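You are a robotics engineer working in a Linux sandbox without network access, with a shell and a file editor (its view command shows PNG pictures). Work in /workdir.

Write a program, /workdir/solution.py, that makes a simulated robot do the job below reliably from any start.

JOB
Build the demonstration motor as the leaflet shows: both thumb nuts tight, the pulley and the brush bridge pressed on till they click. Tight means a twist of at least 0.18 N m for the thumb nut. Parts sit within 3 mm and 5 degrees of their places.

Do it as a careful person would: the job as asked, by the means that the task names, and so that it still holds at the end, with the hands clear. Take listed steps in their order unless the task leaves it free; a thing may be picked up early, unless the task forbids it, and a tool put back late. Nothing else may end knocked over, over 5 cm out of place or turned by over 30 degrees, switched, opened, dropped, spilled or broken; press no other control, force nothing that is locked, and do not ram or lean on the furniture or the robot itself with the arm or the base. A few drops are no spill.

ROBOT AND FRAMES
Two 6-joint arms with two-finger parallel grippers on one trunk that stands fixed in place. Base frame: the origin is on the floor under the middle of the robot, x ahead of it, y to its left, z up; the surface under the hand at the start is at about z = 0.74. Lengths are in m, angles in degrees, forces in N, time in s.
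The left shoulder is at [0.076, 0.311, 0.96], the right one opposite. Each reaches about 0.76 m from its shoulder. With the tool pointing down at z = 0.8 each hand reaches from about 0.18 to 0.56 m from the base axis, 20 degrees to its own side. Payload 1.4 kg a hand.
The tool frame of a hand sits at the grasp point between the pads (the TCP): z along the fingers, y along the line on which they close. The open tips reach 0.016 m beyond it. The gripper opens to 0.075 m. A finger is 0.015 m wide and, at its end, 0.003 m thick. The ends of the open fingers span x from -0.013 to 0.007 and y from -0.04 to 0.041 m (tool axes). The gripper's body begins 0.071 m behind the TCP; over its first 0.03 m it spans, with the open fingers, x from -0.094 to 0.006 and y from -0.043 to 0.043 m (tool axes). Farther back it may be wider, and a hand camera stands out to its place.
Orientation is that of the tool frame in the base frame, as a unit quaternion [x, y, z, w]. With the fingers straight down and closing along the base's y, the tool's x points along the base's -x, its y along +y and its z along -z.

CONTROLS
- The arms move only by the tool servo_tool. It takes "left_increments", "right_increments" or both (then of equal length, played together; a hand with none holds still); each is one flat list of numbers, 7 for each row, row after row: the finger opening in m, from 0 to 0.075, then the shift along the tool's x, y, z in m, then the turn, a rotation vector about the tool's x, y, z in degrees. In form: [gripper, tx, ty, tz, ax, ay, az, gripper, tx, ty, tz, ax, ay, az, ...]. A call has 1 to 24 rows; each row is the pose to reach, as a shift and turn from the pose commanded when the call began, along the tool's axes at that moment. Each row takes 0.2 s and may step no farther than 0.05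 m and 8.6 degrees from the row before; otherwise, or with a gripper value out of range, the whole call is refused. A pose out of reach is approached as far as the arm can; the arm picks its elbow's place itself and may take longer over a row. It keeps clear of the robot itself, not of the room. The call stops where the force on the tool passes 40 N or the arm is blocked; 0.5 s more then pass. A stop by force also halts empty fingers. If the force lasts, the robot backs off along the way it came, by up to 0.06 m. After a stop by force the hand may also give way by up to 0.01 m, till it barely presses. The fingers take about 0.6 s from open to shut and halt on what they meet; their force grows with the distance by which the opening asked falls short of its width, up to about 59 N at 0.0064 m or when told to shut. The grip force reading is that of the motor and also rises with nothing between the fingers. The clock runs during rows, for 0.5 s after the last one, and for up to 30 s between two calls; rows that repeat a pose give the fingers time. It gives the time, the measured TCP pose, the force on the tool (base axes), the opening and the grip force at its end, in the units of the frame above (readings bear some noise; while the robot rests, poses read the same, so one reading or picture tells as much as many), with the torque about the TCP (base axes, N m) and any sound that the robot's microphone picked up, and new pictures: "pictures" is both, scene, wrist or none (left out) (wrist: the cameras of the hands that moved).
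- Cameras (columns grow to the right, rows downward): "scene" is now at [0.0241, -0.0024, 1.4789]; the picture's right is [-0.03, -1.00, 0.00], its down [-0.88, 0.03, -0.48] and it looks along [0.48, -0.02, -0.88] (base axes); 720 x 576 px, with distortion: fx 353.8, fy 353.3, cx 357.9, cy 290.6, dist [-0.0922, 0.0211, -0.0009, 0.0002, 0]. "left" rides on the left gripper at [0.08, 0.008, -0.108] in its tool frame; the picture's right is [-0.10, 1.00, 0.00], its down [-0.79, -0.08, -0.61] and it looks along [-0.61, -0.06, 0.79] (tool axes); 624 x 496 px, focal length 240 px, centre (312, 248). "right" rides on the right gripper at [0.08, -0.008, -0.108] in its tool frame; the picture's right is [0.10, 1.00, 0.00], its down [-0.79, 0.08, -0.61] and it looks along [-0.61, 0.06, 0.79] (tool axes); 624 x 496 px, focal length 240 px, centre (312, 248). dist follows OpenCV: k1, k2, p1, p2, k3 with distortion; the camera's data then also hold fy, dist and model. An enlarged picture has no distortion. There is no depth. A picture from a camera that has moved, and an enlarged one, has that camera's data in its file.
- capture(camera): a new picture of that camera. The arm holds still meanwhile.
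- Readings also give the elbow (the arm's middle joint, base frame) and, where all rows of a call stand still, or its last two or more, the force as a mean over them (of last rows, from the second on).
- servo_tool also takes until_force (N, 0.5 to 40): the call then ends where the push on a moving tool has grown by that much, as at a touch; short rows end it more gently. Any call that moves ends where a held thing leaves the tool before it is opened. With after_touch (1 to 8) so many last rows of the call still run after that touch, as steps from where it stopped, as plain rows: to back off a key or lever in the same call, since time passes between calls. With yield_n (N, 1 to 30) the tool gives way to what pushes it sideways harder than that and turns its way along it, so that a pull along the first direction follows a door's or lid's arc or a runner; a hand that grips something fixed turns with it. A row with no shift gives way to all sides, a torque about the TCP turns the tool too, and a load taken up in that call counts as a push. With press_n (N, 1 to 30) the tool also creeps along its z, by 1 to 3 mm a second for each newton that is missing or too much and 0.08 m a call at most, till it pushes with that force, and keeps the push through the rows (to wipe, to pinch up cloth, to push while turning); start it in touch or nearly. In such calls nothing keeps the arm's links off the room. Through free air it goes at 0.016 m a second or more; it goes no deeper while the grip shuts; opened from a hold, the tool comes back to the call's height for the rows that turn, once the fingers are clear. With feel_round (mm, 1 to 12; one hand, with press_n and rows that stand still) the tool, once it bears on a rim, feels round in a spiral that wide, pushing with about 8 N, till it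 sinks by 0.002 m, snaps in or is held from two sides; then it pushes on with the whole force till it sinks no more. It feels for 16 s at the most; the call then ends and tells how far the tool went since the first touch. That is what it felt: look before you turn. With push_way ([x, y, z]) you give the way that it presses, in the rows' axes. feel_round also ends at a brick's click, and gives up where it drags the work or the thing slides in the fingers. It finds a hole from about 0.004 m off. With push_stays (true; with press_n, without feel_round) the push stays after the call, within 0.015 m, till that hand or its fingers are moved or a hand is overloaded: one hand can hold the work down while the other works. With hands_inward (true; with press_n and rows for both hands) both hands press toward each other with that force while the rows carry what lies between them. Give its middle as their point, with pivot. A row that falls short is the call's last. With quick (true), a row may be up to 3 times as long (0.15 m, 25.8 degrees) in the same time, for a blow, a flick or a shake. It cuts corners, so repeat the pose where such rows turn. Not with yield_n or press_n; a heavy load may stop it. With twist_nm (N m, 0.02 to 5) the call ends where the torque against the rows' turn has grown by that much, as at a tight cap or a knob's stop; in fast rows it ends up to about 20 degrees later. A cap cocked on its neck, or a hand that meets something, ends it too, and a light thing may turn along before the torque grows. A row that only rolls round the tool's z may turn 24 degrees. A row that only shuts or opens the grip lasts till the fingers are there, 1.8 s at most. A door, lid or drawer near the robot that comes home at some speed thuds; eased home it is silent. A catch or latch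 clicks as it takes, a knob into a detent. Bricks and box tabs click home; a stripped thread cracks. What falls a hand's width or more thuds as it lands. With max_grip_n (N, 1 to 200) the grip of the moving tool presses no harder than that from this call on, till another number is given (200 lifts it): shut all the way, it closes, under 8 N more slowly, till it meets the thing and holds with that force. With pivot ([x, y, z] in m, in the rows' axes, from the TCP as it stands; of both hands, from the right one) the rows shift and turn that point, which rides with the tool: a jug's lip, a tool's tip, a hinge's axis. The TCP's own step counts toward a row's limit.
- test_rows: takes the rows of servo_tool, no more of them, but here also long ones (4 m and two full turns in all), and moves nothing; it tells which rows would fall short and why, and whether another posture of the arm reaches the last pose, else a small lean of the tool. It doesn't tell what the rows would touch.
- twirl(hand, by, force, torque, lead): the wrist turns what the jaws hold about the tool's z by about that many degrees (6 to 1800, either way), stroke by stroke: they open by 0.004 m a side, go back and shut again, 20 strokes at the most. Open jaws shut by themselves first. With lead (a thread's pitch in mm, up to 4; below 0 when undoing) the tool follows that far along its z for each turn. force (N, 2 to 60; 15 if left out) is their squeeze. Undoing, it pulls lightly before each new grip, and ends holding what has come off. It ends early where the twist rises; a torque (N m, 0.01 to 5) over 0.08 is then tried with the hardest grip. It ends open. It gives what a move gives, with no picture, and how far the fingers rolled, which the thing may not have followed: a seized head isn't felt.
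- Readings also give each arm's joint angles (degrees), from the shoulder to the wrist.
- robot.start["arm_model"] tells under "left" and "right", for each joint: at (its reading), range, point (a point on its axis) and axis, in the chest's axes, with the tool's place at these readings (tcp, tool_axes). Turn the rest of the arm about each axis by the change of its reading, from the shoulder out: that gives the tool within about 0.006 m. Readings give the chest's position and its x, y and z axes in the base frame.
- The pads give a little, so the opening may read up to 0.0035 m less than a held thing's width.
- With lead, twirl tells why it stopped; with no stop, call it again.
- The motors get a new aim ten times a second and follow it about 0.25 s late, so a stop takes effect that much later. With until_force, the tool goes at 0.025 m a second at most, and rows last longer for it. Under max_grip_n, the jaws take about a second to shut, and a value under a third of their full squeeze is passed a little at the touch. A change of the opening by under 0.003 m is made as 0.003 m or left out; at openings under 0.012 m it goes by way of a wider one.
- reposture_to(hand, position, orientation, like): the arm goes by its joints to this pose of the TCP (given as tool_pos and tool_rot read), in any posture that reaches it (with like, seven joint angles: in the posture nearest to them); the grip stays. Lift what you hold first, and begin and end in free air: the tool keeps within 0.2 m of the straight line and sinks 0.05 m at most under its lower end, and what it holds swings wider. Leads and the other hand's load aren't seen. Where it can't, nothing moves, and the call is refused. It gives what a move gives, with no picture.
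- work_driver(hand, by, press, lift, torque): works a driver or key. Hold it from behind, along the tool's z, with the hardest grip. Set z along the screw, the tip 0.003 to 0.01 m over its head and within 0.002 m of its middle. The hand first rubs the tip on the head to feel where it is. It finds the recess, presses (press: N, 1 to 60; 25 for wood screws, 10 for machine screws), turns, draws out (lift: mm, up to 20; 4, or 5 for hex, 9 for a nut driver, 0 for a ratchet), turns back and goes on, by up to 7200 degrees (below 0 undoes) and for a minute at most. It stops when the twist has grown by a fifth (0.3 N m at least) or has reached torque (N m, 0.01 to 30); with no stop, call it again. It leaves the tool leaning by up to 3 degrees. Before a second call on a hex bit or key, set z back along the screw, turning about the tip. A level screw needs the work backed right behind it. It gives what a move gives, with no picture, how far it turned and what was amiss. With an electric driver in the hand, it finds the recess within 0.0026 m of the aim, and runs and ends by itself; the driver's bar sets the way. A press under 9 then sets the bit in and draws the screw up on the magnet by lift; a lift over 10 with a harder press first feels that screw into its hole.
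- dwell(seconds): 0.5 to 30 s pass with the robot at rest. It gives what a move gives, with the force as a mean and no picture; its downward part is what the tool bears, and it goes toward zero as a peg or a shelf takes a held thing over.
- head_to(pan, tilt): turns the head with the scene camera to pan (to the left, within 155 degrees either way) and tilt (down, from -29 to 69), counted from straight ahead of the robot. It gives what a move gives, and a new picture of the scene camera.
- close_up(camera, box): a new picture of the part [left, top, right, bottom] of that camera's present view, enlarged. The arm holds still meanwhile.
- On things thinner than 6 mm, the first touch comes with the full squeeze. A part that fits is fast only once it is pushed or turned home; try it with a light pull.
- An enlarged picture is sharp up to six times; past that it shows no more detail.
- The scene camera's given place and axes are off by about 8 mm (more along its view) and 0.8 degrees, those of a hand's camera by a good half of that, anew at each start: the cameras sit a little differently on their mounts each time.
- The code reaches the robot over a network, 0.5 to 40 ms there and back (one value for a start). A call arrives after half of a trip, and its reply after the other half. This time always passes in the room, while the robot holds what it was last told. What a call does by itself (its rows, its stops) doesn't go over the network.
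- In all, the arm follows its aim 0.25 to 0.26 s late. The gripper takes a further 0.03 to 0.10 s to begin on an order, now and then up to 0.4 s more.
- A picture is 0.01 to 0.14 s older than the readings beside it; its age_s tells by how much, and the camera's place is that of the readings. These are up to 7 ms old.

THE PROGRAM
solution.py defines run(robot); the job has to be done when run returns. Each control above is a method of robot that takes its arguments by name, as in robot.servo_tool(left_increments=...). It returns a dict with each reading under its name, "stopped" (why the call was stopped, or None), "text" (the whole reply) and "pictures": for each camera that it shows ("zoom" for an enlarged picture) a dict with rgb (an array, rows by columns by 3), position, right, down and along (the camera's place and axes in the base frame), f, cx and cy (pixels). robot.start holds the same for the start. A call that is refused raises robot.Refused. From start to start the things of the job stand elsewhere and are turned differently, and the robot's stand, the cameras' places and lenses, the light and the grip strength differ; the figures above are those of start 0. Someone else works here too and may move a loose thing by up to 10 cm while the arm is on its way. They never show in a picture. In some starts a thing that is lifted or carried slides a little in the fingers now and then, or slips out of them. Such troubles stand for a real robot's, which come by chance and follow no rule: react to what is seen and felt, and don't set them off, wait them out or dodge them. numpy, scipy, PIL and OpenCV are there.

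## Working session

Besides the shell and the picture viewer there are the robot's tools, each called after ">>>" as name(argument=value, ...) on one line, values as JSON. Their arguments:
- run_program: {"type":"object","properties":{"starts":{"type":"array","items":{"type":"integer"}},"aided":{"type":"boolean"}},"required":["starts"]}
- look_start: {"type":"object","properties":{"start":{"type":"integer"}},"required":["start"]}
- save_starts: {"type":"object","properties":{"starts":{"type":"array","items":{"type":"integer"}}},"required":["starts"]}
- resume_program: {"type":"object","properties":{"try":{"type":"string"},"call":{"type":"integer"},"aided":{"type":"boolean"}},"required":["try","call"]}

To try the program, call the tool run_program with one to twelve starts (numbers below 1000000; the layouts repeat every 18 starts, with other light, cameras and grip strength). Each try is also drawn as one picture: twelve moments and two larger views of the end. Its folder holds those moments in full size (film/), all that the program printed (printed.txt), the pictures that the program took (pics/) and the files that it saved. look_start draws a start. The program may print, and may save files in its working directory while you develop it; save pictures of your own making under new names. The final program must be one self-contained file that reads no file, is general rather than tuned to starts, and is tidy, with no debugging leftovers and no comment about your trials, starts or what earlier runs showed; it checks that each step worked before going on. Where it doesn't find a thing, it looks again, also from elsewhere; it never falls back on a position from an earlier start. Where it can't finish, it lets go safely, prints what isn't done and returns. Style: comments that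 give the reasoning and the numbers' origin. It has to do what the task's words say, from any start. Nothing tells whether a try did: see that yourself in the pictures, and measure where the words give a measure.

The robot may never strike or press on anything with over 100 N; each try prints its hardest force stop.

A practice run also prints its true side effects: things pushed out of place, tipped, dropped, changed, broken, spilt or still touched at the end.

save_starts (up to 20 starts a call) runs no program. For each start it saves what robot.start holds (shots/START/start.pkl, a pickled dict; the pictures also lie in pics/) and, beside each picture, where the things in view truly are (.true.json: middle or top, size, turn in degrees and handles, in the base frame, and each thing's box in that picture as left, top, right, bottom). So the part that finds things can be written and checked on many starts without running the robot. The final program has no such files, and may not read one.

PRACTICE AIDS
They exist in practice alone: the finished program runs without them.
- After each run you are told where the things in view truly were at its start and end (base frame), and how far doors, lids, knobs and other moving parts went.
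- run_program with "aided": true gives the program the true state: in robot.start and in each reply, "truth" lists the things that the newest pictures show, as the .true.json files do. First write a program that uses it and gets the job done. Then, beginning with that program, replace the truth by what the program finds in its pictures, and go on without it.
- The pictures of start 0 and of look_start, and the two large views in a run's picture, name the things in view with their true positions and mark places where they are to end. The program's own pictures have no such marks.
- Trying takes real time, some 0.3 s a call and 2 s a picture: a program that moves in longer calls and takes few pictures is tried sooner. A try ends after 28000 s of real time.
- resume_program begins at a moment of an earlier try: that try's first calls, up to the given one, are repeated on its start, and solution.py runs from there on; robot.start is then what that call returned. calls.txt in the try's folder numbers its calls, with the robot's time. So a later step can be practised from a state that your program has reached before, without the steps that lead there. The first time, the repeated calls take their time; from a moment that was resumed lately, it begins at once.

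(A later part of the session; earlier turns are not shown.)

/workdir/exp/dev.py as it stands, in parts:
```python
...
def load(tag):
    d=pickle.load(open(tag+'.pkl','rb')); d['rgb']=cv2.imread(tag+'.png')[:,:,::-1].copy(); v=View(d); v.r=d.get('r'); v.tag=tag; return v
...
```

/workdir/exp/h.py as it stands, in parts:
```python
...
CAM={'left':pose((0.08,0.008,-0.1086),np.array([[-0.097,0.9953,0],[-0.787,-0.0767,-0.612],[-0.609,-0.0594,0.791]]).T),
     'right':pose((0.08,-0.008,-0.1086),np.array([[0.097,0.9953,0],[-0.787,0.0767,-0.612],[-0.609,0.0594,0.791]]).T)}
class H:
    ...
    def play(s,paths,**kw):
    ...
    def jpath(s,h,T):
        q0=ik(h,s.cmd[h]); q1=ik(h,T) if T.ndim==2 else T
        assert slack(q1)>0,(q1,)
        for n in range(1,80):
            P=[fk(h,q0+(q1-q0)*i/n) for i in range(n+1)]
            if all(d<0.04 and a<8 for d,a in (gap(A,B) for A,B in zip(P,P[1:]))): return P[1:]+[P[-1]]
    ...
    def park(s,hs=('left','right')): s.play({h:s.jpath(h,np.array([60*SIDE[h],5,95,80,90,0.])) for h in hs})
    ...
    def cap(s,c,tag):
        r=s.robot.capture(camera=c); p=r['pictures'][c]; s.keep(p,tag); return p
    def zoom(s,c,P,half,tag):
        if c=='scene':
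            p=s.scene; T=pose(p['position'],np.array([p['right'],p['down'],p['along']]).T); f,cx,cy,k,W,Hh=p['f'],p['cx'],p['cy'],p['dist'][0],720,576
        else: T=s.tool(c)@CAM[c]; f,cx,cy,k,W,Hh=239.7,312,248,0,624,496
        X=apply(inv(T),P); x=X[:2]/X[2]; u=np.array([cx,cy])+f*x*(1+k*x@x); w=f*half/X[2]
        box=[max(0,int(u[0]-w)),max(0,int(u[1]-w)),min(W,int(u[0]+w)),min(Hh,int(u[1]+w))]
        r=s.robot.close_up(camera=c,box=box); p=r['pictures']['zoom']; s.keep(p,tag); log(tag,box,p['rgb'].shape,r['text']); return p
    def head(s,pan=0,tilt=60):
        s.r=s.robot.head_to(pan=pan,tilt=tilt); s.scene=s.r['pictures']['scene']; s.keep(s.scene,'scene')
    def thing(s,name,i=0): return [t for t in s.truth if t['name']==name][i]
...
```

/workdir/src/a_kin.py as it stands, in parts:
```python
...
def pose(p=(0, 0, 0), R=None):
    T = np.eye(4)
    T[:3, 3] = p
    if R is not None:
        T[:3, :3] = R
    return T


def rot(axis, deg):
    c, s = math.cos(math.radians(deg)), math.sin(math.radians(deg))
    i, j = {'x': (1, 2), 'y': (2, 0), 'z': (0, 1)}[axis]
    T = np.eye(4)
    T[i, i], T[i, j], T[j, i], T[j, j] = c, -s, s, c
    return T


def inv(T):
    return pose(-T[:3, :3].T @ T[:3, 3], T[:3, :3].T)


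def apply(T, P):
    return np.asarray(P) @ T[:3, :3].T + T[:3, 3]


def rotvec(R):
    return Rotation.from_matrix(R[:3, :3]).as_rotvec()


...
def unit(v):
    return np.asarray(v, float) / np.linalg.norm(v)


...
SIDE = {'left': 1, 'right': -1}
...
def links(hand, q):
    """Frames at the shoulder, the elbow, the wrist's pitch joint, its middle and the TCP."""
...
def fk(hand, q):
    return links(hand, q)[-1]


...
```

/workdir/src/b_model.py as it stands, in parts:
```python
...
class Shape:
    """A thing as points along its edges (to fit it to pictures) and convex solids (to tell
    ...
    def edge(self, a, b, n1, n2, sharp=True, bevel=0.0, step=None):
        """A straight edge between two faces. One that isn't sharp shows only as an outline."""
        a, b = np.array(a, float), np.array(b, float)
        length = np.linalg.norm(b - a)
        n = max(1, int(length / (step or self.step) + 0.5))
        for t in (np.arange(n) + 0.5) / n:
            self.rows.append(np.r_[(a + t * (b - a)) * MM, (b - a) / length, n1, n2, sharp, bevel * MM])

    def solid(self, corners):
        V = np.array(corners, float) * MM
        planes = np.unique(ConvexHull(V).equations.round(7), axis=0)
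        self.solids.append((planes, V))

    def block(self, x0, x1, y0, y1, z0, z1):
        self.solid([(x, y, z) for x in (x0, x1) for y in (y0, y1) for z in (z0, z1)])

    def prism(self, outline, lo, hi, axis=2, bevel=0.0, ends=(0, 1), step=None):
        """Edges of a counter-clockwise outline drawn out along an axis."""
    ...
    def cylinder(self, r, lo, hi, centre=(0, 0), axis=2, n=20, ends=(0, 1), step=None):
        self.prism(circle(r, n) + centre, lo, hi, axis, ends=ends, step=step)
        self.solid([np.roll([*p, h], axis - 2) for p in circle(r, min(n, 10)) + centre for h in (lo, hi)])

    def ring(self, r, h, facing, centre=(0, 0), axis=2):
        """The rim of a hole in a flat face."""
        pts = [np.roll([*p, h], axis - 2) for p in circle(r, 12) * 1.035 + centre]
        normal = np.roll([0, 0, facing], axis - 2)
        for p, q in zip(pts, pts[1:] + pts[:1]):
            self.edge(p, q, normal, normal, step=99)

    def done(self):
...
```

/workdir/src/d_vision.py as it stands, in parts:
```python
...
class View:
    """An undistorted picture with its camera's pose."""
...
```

View /tmp/a.png

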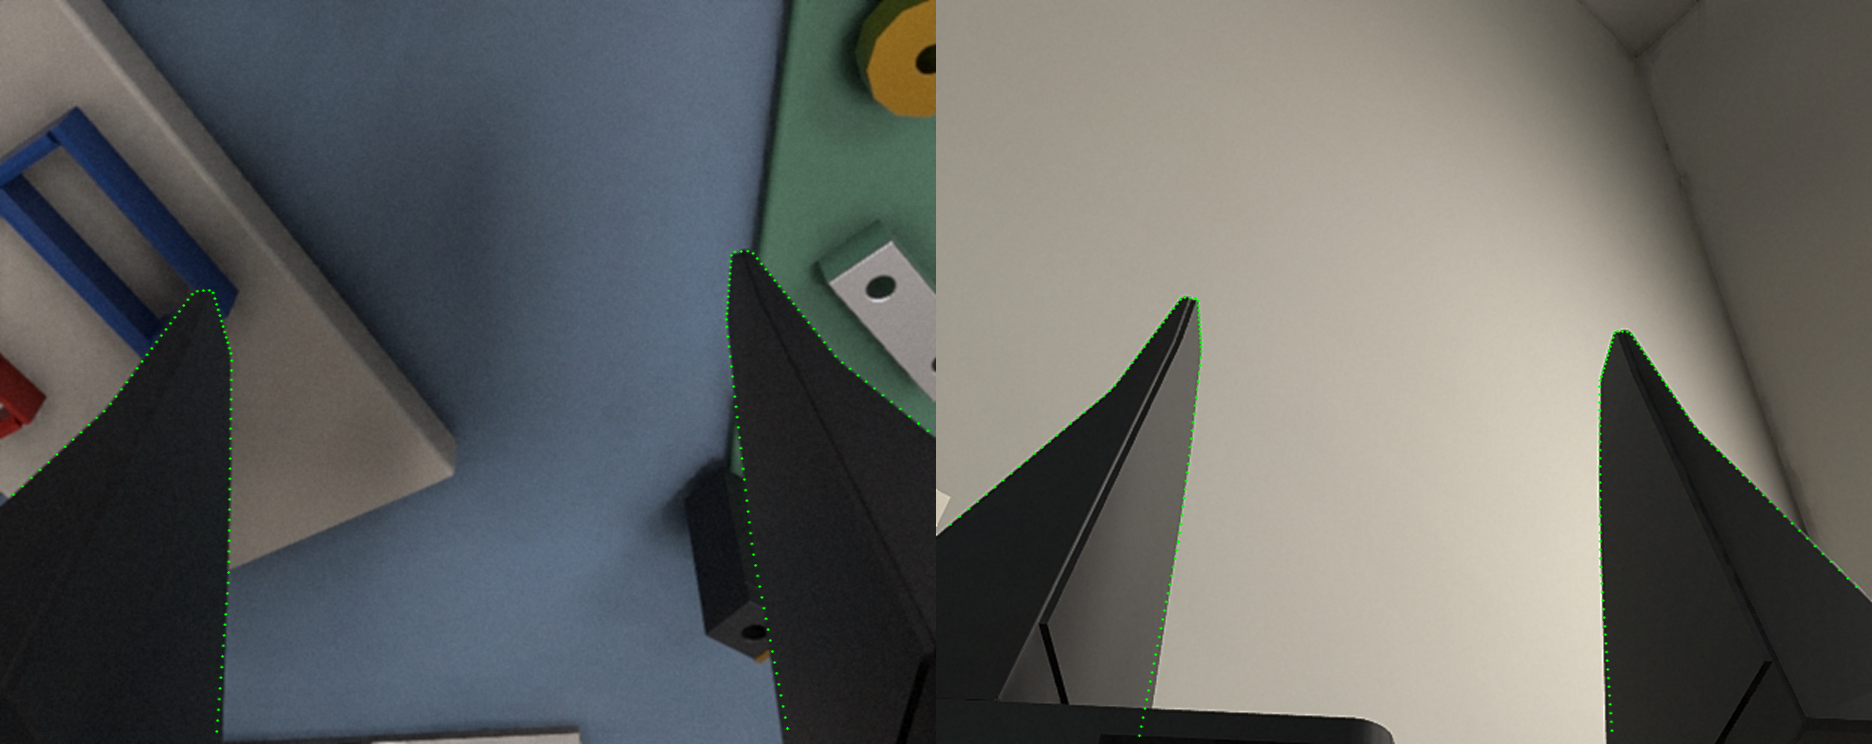

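```bash
cd /workdir; cat > src/c_parts.py <<'EOF'


# ---------------------------------------------------------------- the kit and the hand
# All sizes in mm, measured by fitting these shapes to enlarged pictures. The base's frame lies
# on its plate: x toward the pulley's end, y toward the blue pocket and the threaded studs.

TABLE, BOARD, PLATE = 0.74, 0.746, 0.758        # heights of the three surfaces (m)
POST_X, ROD_Y, ROD_TOP, STUD_TOP = 70, 16, 64, 73
PIN_X, PIN_Y, PIN_TOP = -41, 19, 13.5
POCKET_X, POCKET_Y, POCKET_TOP = 12, 36, 12.2
AXIS_Z = 50.4                                   # the shaft in the posts' slots


def make_base():
    s = Shape(3)
    s.box(-125, 125, -65, 65, -14.7, 0, bevel=1.5, step=6)
    s.block(-120, 120, -60, 60, -18, -14)
    for x in (-POST_X, POST_X):
        for y, top in ((-ROD_Y, ROD_TOP), (ROD_Y, STUD_TOP)):
            s.cylinder(2.9, 3, top - 1.5, (x, y), ends=())
            s.ring(1.75, top, 1, (x, y))
    for y in (-PIN_Y, PIN_Y):
        s.cylinder(1.9, 1, PIN_TOP - 2, (PIN_X, y), ends=())
    for y in (-POCKET_Y, POCKET_Y):
        x0, x1, y0, y1 = POCKET_X - 29.4, POCKET_X + 29.4, y - 14.4, y + 14.4
        s.prism([(x0, y0), (x1, y0), (x1, y1), (x0, y1)], 0, POCKET_TOP)
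        s.prism([(x0 + 3.8, y0 + 3.8), (x0 + 3.8, y1 - 3.8), (x1 - 3.8, y1 - 3.8), (x1 - 3.8, y0 + 3.8)], 0, 8, ends=(0,))
        for wall in ((x0, x1, y0, y0 + 3.8), (x0, x1, y1 - 3.8, y1), (x0, x0 + 3.8, y0, y1), (x1 - 3.8, x1, y0, y1)):
            s.block(*wall, 0, POCKET_TOP - 0.8)
    for x in (-108, -90):                       # the two terminals
        s.cylinder(6.1, 0, 4, (x, -48), n=12)
        s.cylinder(4.5, 4, 12.2, (x, -48), n=12, ends=(1,))
    return s.done()


def make_fingers(half):
    """Both fingers in the tool's frame, each half (mm) from the middle: thin plates with a
    straight edge on the camera's side and a slanting one on the other."""
    s = Shape(1.5)
    cuts = [(16, -4.9, 0, 2.7), (-10.7, -25.4, 0, 7.6), (-45, -60, 4.6, 20.8)]    # z, back x, inner y, outer y
    for side in (-1, 1):
        rims = [np.array([(7, half + y0, z), (7, half + y1, z), (x, half + y1, z), (x, half + y0, z)]) * (1, side, 1)
                for z, x, y0, y1 in cuts]
        for A, B in zip(rims, rims[1:]):
            s.solid(np.vstack([A, B]))
            faces = [unit(np.cross(A[(i + 1) % 4] - A[i], B[i] - A[i])) for i in range(4)]
            faces = [n * np.sign(n @ (a - A.mean(0))) for n, a in zip(faces, A)]
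            for i in range(4):
                s.edge(A[i], B[i], faces[i], faces[i - 1], sharp=False)
                if A is rims[0]:
                    s.edge(A[i], A[(i + 1) % 4], faces[i], (0, 0, 1), sharp=False, step=1)
        s.solid([(x, side * (half + y), z) for z, back, out in ((-45, -60, 21), (-56, -90, 29), (-68, -90, 29))
                 for x in (8, back) for y in (0, out)])
    s.block(-94, 9, -45, 45, -84, -58)
    s.block(-76, -12, -32, 32, -160, -84)
    return s.done()


BASE = make_base()
EOF
cat >> exp/dev.py <<'EOF'
tool=lambda r,h: pose(r[h+'_tool_pos'],Rotation.from_quat(r[h+'_tool_rot']).as_matrix())
def reframe(v,T): 
    w=View({'rgb':v.rgb,'f':v.f,'cx':v.c[0]+.5,'cy':v.c[1]+.5},T); w.r=v.r; return w
def six(T): return np.r_[T[:3,3]*1000,np.degrees(rotvec(T))]
EOF
cat > exp/an4.py <<'EOF'
exec(open('/workdir/exp/dev.py').read())
np.set_printoptions(precision=2)
FI=make_fingers(37.5)
for s in (1,2,3,4,5,7,9,11):
    out=[]; D=None
    for n in range(12):
        v=load(f'/workdir/runs/005_start{s}/w{n}'); B=pickle.load(open(f'/workdir/runs/005_start{s}/scene.pkl','rb'))['r']['truth'][0]
        h='right' if B['centre'][1]<0.01 else 'left'; Tr=tool(v.r,h); T0=pose((*B['centre'][:2],PLATE))@rot('z',B['yaw'])
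        if D is None: D=fit(FI,Tr,[v],reach=0.008,prior=(Tr,(0.003,)*3+(0.3,)*3)).T; D=inv(v.T)@D; Tb=T0
        Tf=v.T@D
        F=fit(BASE,Tb,[v],[(FI,Tf)],reach=0.02 if n==0 else 0.004); Tb=F.T
        true=T0@inv(F.T)@Tf; out.append(np.r_[(true[:3,3]-Tr[:3,3])*1000,np.degrees(rotvec(true@inv(Tr))),F.support])
    out=np.array(out); print(s,h,out.mean(0),'sd',out.std(0))
    if s==2: print(out)
EOF
python3 exp/an4.py
cat > exp/e5.py <<'EOF'
def run(robot):
    b=H(robot); b.park(); b.head(); b.truth=b.r['truth']
    for i,y in enumerate((0.22,-0.3)): b.zoom('scene',(0.41,y,0.76),0.33,f'over{i}')
    for i,t in enumerate(b.truth):
        if 'board' in t['name'] or 'leaf' in t['name']: continue
        b.zoom('scene',t['centre'],0.15 if 'base' in t['name'] else 0.11,f't{i}')
    B=b.thing('motor base'); P=np.array([*B['centre'][:2],0.76]); rng=np.random.default_rng(1)
    for h in SIDE:
        n=0
        while n<16:
            q=rng.uniform([-75,0,40,-30,45,-110],[75,70,130,85,135,110]); T=fk(h,q); C=T@CAM[h]; X=apply(inv(C),P); W=links(h,q)[3][:3,3]
            if not(0.9<T[2,3]<1.0 and C[2,3]>0.92 and W[2]>0.98 and 0.25<T[0,3]<0.48 and W[0]<0.48 and 0.17<X[2]<0.36 and abs(X[0])<0.6*X[2] and -0.7*X[2]<X[1]<-0.1*X[2]): continue
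            path=b.jpath(h,q)
            if min(p[2,3] for p in path)<0.88 or max(p[0,3] for p in path)>0.52: continue
            b.play({h:path}); b.cap(h,f'{h}{n}'); n+=1
        b.park()
EOF
cat src/a_kin.py exp/h.py exp/e5.py > solution.py
```

```text
1 right [ 2.36 -2.31  0.38 -4.48 -0.16  0.37  0.87] sd [0.46 0.42 0.25 0.07 0.05 0.08 0.01]
2 right [ 1.43 -6.32  1.35 -2.46  1.22  0.35  0.9 ] sd [0.47 0.44 0.24 0.07 0.06 0.1  0.01]
[[ 1.79 -7.26  1.16 -2.54  1.31  0.32  0.89]
 [ 2.01 -6.44  0.99 -2.37  1.11  0.29  0.9 ]
 [ 2.04 -6.71  1.46 -2.37  1.14  0.19  0.91]
 [ 1.49 -6.59  1.34 -2.47  1.26  0.32  0.89]
 [ 2.08 -6.65  1.2  -2.37  1.27  0.18  0.9 ]
 [ 1.71 -6.27  1.   -2.37  1.21  0.35  0.91]
 [ 1.12 -6.17  1.63 -2.5   1.23  0.32  0.91]
 [ 1.22 -5.99  1.82 -2.54  1.23  0.33  0.9 ]
 [ 1.   -6.26  1.4  -2.51  1.2   0.33  0.89]
 [ 1.21 -5.95  1.24 -2.51  1.21  0.51  0.91]
 [ 0.65 -6.08  1.56 -2.54  1.28  0.52  0.9 ]
 [ 0.84 -5.43  1.38 -2.43  1.16  0.48  0.89]]
3 right [-2.02  7.66 -0.01  1.71 -3.61  0.97  0.89] sd [0.19 0.47 0.36 0.04 0.05 0.07 0.01]
4 right [ 0.76  4.5  -0.38 -1.88 -3.63 -1.33  0.91] sd [0.45 0.5  0.14 0.07 0.04 0.09 0.  ]
5 left [-1.27  2.5  -4.33  5.33 -0.13  0.63  0.61] sd [5.79 8.59 3.14 2.58 2.62 1.54 0.22]
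7 right [ 2.43 -2.95 -0.01  0.5   1.17  1.22  0.89] sd [0.6  0.46 0.16 0.07 0.06 0.1  0.01]
9 right [-4.62  8.03 -0.41  2.41 -2.8  -1.25  0.91] sd [0.34 0.5  0.28 0.05 0.04 0.09 0.  ]
11 left [-0.74  0.84 -0.37 -0.64 -0.15  2.37  0.86] sd [0.26 0.6  0.12 0.07 0.08 0.07 0.  ]
```

>>> run_program(starts=[13,14,15,16,17], aided=true)

```text
start 13: the program ran to its end; ended at 148 s after 89 calls; force stops 0; side effects: none; picture: runs/007_start13/film.png
truly, at the start (base frame, m): motor base middle [0.39, -0.022, 0.785], turned -177.0 degrees; bearing post middle [0.302, 0.253, 0.773], turned 10.0 degrees; bearing bar middle [0.262, 0.348, 0.751], turned -101.0 degrees; bearing post middle [0.494, 0.205, 0.773], turned -102.0 degrees; bearing bar middle [0.501, 0.141, 0.751], turned 51.0 degrees; armature middle [0.319, -0.313, 0.776], turned 3.0 degrees; red magnet middle [0.425, -0.258, 0.781], turned 83.0 degrees; blue magnet middle [0.476, -0.4, 0.781], turned 125.0 degrees; thumb nut middle [0.328, 0.157, 0.753], turned -73.0 degrees; thumb nut middle [0.407, 0.161, 0.753], turned 141.0 degrees; pulley middle [0.396, -0.433, 0.752], turned 113.0 degrees; brush bridge middle [0.28, -0.198, 0.754], turned 92.0 degrees; bearing board middle [0.38, 0.245, 0.743], turned -90.0 degrees; armature board middle [0.389, -0.311, 0.759], turned -88.0 degrees; motor leaflet middle [0.695, -0.04, 0.873], turned -76.0 degrees
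truly, at the end (base frame, m): motor base middle [0.39, -0.022, 0.785], turned -177.0 degrees; bearing post middle [0.302, 0.253, 0.773], turned 10.0 degrees; bearing bar middle [0.262, 0.348, 0.751], turned -101.0 degrees; bearing post middle [0.494, 0.205, 0.773], turned -102.0 degrees; bearing bar middle [0.501, 0.141, 0.751], turned 51.0 degrees; armature middle [0.319, -0.313, 0.776], turned 3.0 degrees; red magnet middle [0.425, -0.258, 0.781], turned 83.0 degrees; blue magnet middle [0.476, -0.4, 0.781], turned 125.0 degrees; thumb nut middle [0.328, 0.157, 0.753], turned -73.0 degrees; thumb nut middle [0.407, 0.161, 0.753], turned 141.0 degrees; pulley middle [0.396, -0.433, 0.752], turned 113.0 degrees; brush bridge middle [0.28, -0.198, 0.754], turned 92.0 degrees; armature board middle [0.389, -0.311, 0.759], turned -88.0 degrees; bearing board middle [0.38, 0.245, 0.743], turned -90.0 degrees

start 14: the program ran to its end; ended at 134 s after 86 calls; force stops 0; side effects: none; picture: runs/007_start14/film.png
truly, at the start (base frame, m): motor base middle [0.387, 0.024, 0.785], turned 1.0 degrees; bearing post middle [0.374, 0.156, 0.773], turned 50.0 degrees; bearing bar middle [0.424, 0.351, 0.751], turned -47.0 degrees; bearing post middle [0.591, 0.231, 0.752], turned -5.0 degrees; bearing bar middle [0.297, 0.14, 0.746], turned -98.0 degrees; armature middle [0.361, -0.3, 0.776], turned 2.0 degrees; red magnet middle [0.308, -0.188, 0.781], turned 79.0 degrees; blue magnet middle [0.532, -0.302, 0.781], turned 150.0 degrees; thumb nut middle [0.384, 0.273, 0.753], turned 27.0 degrees; thumb nut middle [0.314, 0.235, 0.753], turned -31.0 degrees; pulley middle [0.477, -0.418, 0.752], turned -154.0 degrees; brush bridge middle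 [0.472, -0.208, 0.754], turned 117.0 degrees; bearing board middle [0.431, 0.241, 0.743], turned -95.0 degrees; armature board middle [0.431, -0.297, 0.759], turned -88.0 degrees
truly, at the end (base frame, m): motor base middle [0.387, 0.024, 0.785], turned 1.0 degrees; bearing post middle [0.374, 0.156, 0.773], turned 50.0 degrees; bearing bar middle [0.424, 0.351, 0.751], turned -47.0 degrees; bearing post middle [0.591, 0.231, 0.752], turned -5.0 degrees; bearing bar middle [0.297, 0.14, 0.746], turned -98.0 degrees; armature middle [0.361, -0.3, 0.776], turned 2.0 degrees; red magnet middle [0.308, -0.188, 0.781], turned 79.0 degrees; blue magnet middle [0.532, -0.302, 0.781], turned 150.0 degrees; thumb nut middle [0.384, 0.273, 0.753], turned 27.0 degrees; thumb nut middle [0.314, 0.235, 0.753], turned -31.0 degrees; pulley middle [0.477, -0.418, 0.752], turned -154.0 degrees; brush bridge middle [0.472, -0.208, 0.754], turned 117.0 degrees; armature board middle [0.431, -0.297, 0.759], turned -88.0 degrees; bearing board middle [0.431, 0.241, 0.743], turned -95.0 degrees

start 15: the program ran to its end; ended at 126 s after 85 calls; force stops 0; side effects: none; picture: runs/007_start15/film.png
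truly, at the start (base frame, m): motor base middle [0.409, 0.076, 0.785], turned -40.0 degrees; bearing post middle [0.343, 0.335, 0.773], turned 178.0 degrees; bearing bar middle [0.479, 0.436, 0.752], turned -116.0 degrees; bearing post middle [0.357, 0.224, 0.76], turned -96.0 degrees; bearing bar middle [0.286, 0.364, 0.75], turned -24.0 degrees; armature middle [0.371, -0.267, 0.776], turned 10.0 degrees; red magnet middle [0.552, -0.231, 0.781], turned -81.0 degrees; blue magnet middle [0.566, -0.099, 0.775], turned 108.0 degrees; thumb nut middle [0.473, 0.378, 0.753], turned 105.0 degrees; thumb nut middle [0.512, 0.284, 0.753], turned -34.0 degrees; pulley middle [0.3, -0.184, 0.753], turned 108.0 degrees; brush bridge middle [0.47, -0.187, 0.754], turned -83.0 degrees; bearing board middle [0.426, 0.345, 0.743], turned -93.0 degrees; armature board middle [0.44, -0.255, 0.759], turned -80.0 degrees
truly, at the end (base frame, m): motor base middle [0.409, 0.076, 0.785], turned -40.0 degrees; bearing post middle [0.343, 0.335, 0.773], turned 178.0 degrees; bearing bar middle [0.479, 0.436, 0.752], turned -116.0 degrees; bearing post middle [0.357, 0.224, 0.76], turned -96.0 degrees; bearing bar middle [0.286, 0.364, 0.75], turned -24.0 degrees; armature middle [0.371, -0.267, 0.776], turned 10.0 degrees; red magnet middle [0.552, -0.231, 0.781], turned -81.0 degrees; blue magnet middle [0.566, -0.099, 0.775], turned 108.0 degrees; thumb nut middle [0.473, 0.378, 0.753], turned 105.0 degrees; thumb nut middle [0.512, 0.284, 0.753], turned -34.0 degrees; pulley middle [0.3, -0.184, 0.753], turned 108.0 degrees; brush bridge middle [0.47, -0.187, 0.754], turned -83.0 degrees; bearing board middle [0.426, 0.345, 0.743], turned -93.0 degrees; armature board middle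 [0.44, -0.255, 0.759], turned -80.0 degrees

start 16: the program ran to its end; ended at 114 s after 83 calls; force stops 0; side effects: none; picture: runs/007_start16/film.png
truly, at the start (base frame, m): motor base middle [0.528, -0.121, 0.785], turned 85.0 degrees; bearing post middle [0.45, 0.255, 0.773], turned -40.0 degrees; bearing bar middle [0.421, 0.089, 0.752], turned -28.0 degrees; bearing post middle [0.523, 0.071, 0.773], turned 125.0 degrees; bearing bar middle [0.473, 0.152, 0.752], turned 91.0 degrees; armature middle [0.372, -0.404, 0.776], turned -9.0 degrees; red magnet middle [0.473, -0.456, 0.781], turned 3.0 degrees; blue magnet middle [0.471, -0.529, 0.781], turned -77.0 degrees; thumb nut middle [0.613, 0.245, 0.747], turned 131.0 degrees; thumb nut middle [0.514, 0.211, 0.753], turned 125.0 degrees; pulley middle [0.475, -0.328, 0.753], turned 163.0 degrees; brush bridge middle [0.566, -0.41, 0.754], turned -71.0 degrees; bearing board middle [0.453, 0.161, 0.743], turned -87.0 degrees; armature board middle [0.44, -0.417, 0.759], turned -100.0 degrees
truly, at the end (base frame, m): motor base middle [0.528, -0.121, 0.785], turned 85.0 degrees; bearing post middle [0.45, 0.255, 0.773], turned -40.0 degrees; bearing bar middle [0.421, 0.089, 0.752], turned -28.0 degrees; bearing post middle [0.523, 0.071, 0.773], turned 125.0 degrees; bearing bar middle [0.473, 0.152, 0.752], turned 91.0 degrees; armature middle [0.372, -0.404, 0.776], turned -9.0 degrees; red magnet middle [0.473, -0.456, 0.781], turned 3.0 degrees; blue magnet middle [0.471, -0.529, 0.781], turned -77.0 degrees; thumb nut middle [0.613, 0.245, 0.747], turned 131.0 degrees; thumb nut middle [0.514, 0.211, 0.753], turned 125.0 degrees; pulley middle [0.475, -0.328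, 0.753], turned 163.0 degrees; brush bridge middle [0.566, -0.41, 0.754], turned -71.0 degrees; armature board middle [0.44, -0.417, 0.759], turned -100.0 degrees

start 17: the program ran to its end; ended at 116 s after 84 calls; force stops 0; side effects: none; picture: runs/007_start17/film.png
truly, at the start (base frame, m): motor base middle [0.495, -0.118, 0.785], turned -89.0 degrees; bearing post middle [0.314, 0.214, 0.773], turned 49.0 degrees; bearing bar middle [0.448, 0.244, 0.752], turned 159.0 degrees; bearing post middle [0.52, 0.163, 0.773], turned -115.0 degrees; bearing bar middle [0.419, 0.099, 0.752], turned -61.0 degrees; armature middle [0.36, -0.41, 0.776], turned 1.0 degrees; red magnet middle [0.374, -0.573, 0.75], turned 28.0 degrees; blue magnet middle [0.431, -0.505, 0.781], turned -2.0 degrees; thumb nut middle [0.321, 0.068, 0.753], turned -31.0 degrees; thumb nut middle [0.454, 0.146, 0.753], turned -76.0 degrees; pulley middle [0.294, -0.327, 0.752], turned 53.0 degrees; brush bridge middle [0.574, -0.339, 0.753], turned 0.0 degrees; armature board middle [0.43, -0.41, 0.759], turned -90.0 degrees; bearing board middle [0.404, 0.148, 0.743], turned -99.0 degrees
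truly, at the end (base frame, m): motor base middle [0.495, -0.118, 0.785], turned -89.0 degrees; bearing post middle [0.314, 0.214, 0.773], turned 49.0 degrees; bearing bar middle [0.448, 0.244, 0.752], turned 159.0 degrees; bearing post middle [0.52, 0.163, 0.773], turned -115.0 degrees; bearing bar middle [0.419, 0.099, 0.752], turned -61.0 degrees; armature middle [0.36, -0.41, 0.776], turned 1.0 degrees; red magnet middle [0.374, -0.573, 0.75], turned 28.0 degrees; blue magnet middle [0.431, -0.505, 0.781], turned -2.0 degrees; thumb nut middle [0.321, 0.068, 0.753], turned -31.0 degrees; thumb nut middle [0.454, 0.146, 0.753], turned -76.0 degrees; pulley middle [0.294, -0.327, 0.752], turned 53.0 degrees; brush bridge middle [0.574, -0.339, 0.753], turned 0.0 degrees; armature board middle [0.43, -0.41, 0.759], turned -90.0 degrees
```

```bash
cd /workdir; wc -l src/*.py exp/*.py; cat src/a_kin.py
```

```text
  131 src/a_kin.py
   81 src/b_model.py
   59 src/c_parts.py
  138 src/d_vision.py
   11 exp/an3.py
   14 exp/an4.py
   74 exp/dev.py
   26 exp/e1.py
   29 exp/e2.py
   20 exp/e3.py
   14 exp/e4.py
   16 exp/e5.py
   13 exp/g1.py
   28 exp/g2.py
   33 exp/g3.py
   14 exp/g4.py
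   34 exp/g5.py
   58 exp/h.py
   10 exp/mont.py
   14 exp/t_kin.py
  817 total
import math

import cv2
import numpy as np
from scipy.spatial import ConvexHull
from scipy.spatial.transform import Rotation

MM = 0.001
UP = np.array([0.0, 0.0, 1.0])


# ---------------------------------------------------------------- poses

def pose(p=(0, 0, 0), R=None):
    T = np.eye(4)
    T[:3, 3] = p
    if R is not None:
        T[:3, :3] = R
    return T


def rot(axis, deg):
    c, s = math.cos(math.radians(deg)), math.sin(math.radians(deg))
    i, j = {'x': (1, 2), 'y': (2, 0), 'z': (0, 1)}[axis]
    T = np.eye(4)
    T[i, i], T[i, j], T[j, i], T[j, j] = c, -s, s, c
    return T


def inv(T):
    return pose(-T[:3, :3].T @ T[:3, 3], T[:3, :3].T)


def apply(T, P):
    return np.asarray(P) @ T[:3, :3].T + T[:3, 3]


def rotvec(R):
    return Rotation.from_matrix(R[:3, :3]).as_rotvec()


def turn(v):
    return cv2.Rodrigues(np.asarray(v, float))[0]


def unit(v):
    return np.asarray(v, float) / np.linalg.norm(v)


def wrap(deg, period=360.0):
    return (deg + period / 2) % period - period / 2


def gap(A, B):
    """Distance (m) and angle (degrees) between two poses."""
    c = (np.sum(A[:3, :3] * B[:3, :3]) - 1) / 2
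    return float(np.linalg.norm(A[:3, 3] - B[:3, 3])), math.degrees(math.acos(min(1.0, max(-1.0, c))))


def blend(A, B, t):
    return pose(A[:3, 3] + t * (B[:3, 3] - A[:3, 3]), A[:3, :3] @ turn(t * rotvec(A[:3, :3].T @ B[:3, :3])))


def shifted(T, d):
    return pose(T[:3, 3] + d, T[:3, :3])


def yaw_of(T):
    return math.degrees(math.atan2(T[1, 0], T[0, 0]))


DOWN = rot('y', 180)        # fingers straight down, closing along the base's y


# ---------------------------------------------------------------- kinematics
# Link lengths are those of robot.start["arm_model"] at a square posture. Joint angles are
# kept in the right arm's signs; the left arm reads joints 1, 5 and 6 the other way round.

SHOULDER_Z, SHOULDER_R, UPPER_ARM, WRIST = 0.96, 0.02, 0.264, 0.074
FOREARM, FOREARM_BEND = math.hypot(0.245, 0.06), math.degrees(math.atan2(0.06, 0.245))
TCP_FROM_WRIST = np.array([0.044, 0.0, 0.1663])
Q_LOW = np.array([-148.0, -88, 2, -88, 2, -118])
Q_HIGH = np.array([148.0, 118, 175, 88, 178, 118])
SIDE = {'left': 1, 'right': -1}


def joints_read(hand, reading):
    q = np.delete(np.array(reading[hand + '_joint angles'], float), 2)
    return q if hand == 'right' else np.array([-q[0], q[1], q[2], q[3], 180 - q[4], -q[5]])


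def links(hand, q):
    """Frames at the shoulder, the elbow, the wrist's pitch joint, its middle and the TCP."""
    shoulder = pose((0.06, 0.3 * SIDE[hand], SHOULDER_Z)) @ rot('z', q[0]) @ pose((SHOULDER_R, 0, 0)) @ rot('y', q[1])
    elbow = shoulder @ pose((0, 0, UPPER_ARM)) @ rot('y', q[2] - 90)
    pitch = elbow @ pose((0.245, 0, 0.06)) @ rot('y', q[3] - 90)
    wrist = pitch @ pose((0, 0, -WRIST)) @ rot('x', 90 - q[4])
    return shoulder, elbow, pitch, wrist, wrist @ rot('z', -q[5]) @ DOWN @ pose(TCP_FROM_WRIST)


def fk(hand, q):
    return links(hand, q)[-1]


def ik(hand, T):
    """Elbow-up joint angles for a TCP pose, or None where the arm is too short."""
    w = T[:3, 3] - T[:3, :3] @ TCP_FROM_WRIST - (0.06, 0.3 * SIDE[hand], SHOULDER_Z)
    q1 = math.atan2(w[1], w[0])
    out, side = np.array([math.cos(q1), math.sin(q1), 0]), np.array([-math.sin(q1), math.cos(q1), 0])
    z = T[:3, 2]
    pitch = math.atan2(-z[2], z @ out)
    r = math.hypot(w[0], w[1]) - SHOULDER_R - WRIST * math.cos(pitch)
    h = w[2] + WRIST * math.sin(pitch)
    c = (r * r + h * h - UPPER_ARM ** 2 - FOREARM ** 2) / (2 * UPPER_ARM * FOREARM)
    if abs(c) > 1:
        return None
    bend = math.acos(c)
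    q2 = math.degrees(math.atan2(r, h) - math.atan2(FOREARM * math.sin(bend), UPPER_ARM + FOREARM * c))
    q3 = math.degrees(bend) + FOREARM_BEND
    q4 = wrap(math.degrees(pitch) + 90 - q2 - q3)
    q5 = 90 - math.degrees(math.asin(max(-1.0, min(1.0, z @ side))))
    x0 = -math.sin(pitch) * out - math.cos(pitch) * UP
    q6 = math.degrees(math.atan2(np.cross(x0, T[:3, 0]) @ z, x0 @ T[:3, 0]))
    return np.array([math.degrees(q1), q2, q3, q4, q5, q6])


def slack(q):
    """Degrees left to the nearest joint limit; a nearly straight elbow counts as one."""
    if q is None:
        return -90.0
    return float(min(np.min(q - Q_LOW), np.min(Q_HIGH - q), q[2] - FOREARM_BEND - 12))
```

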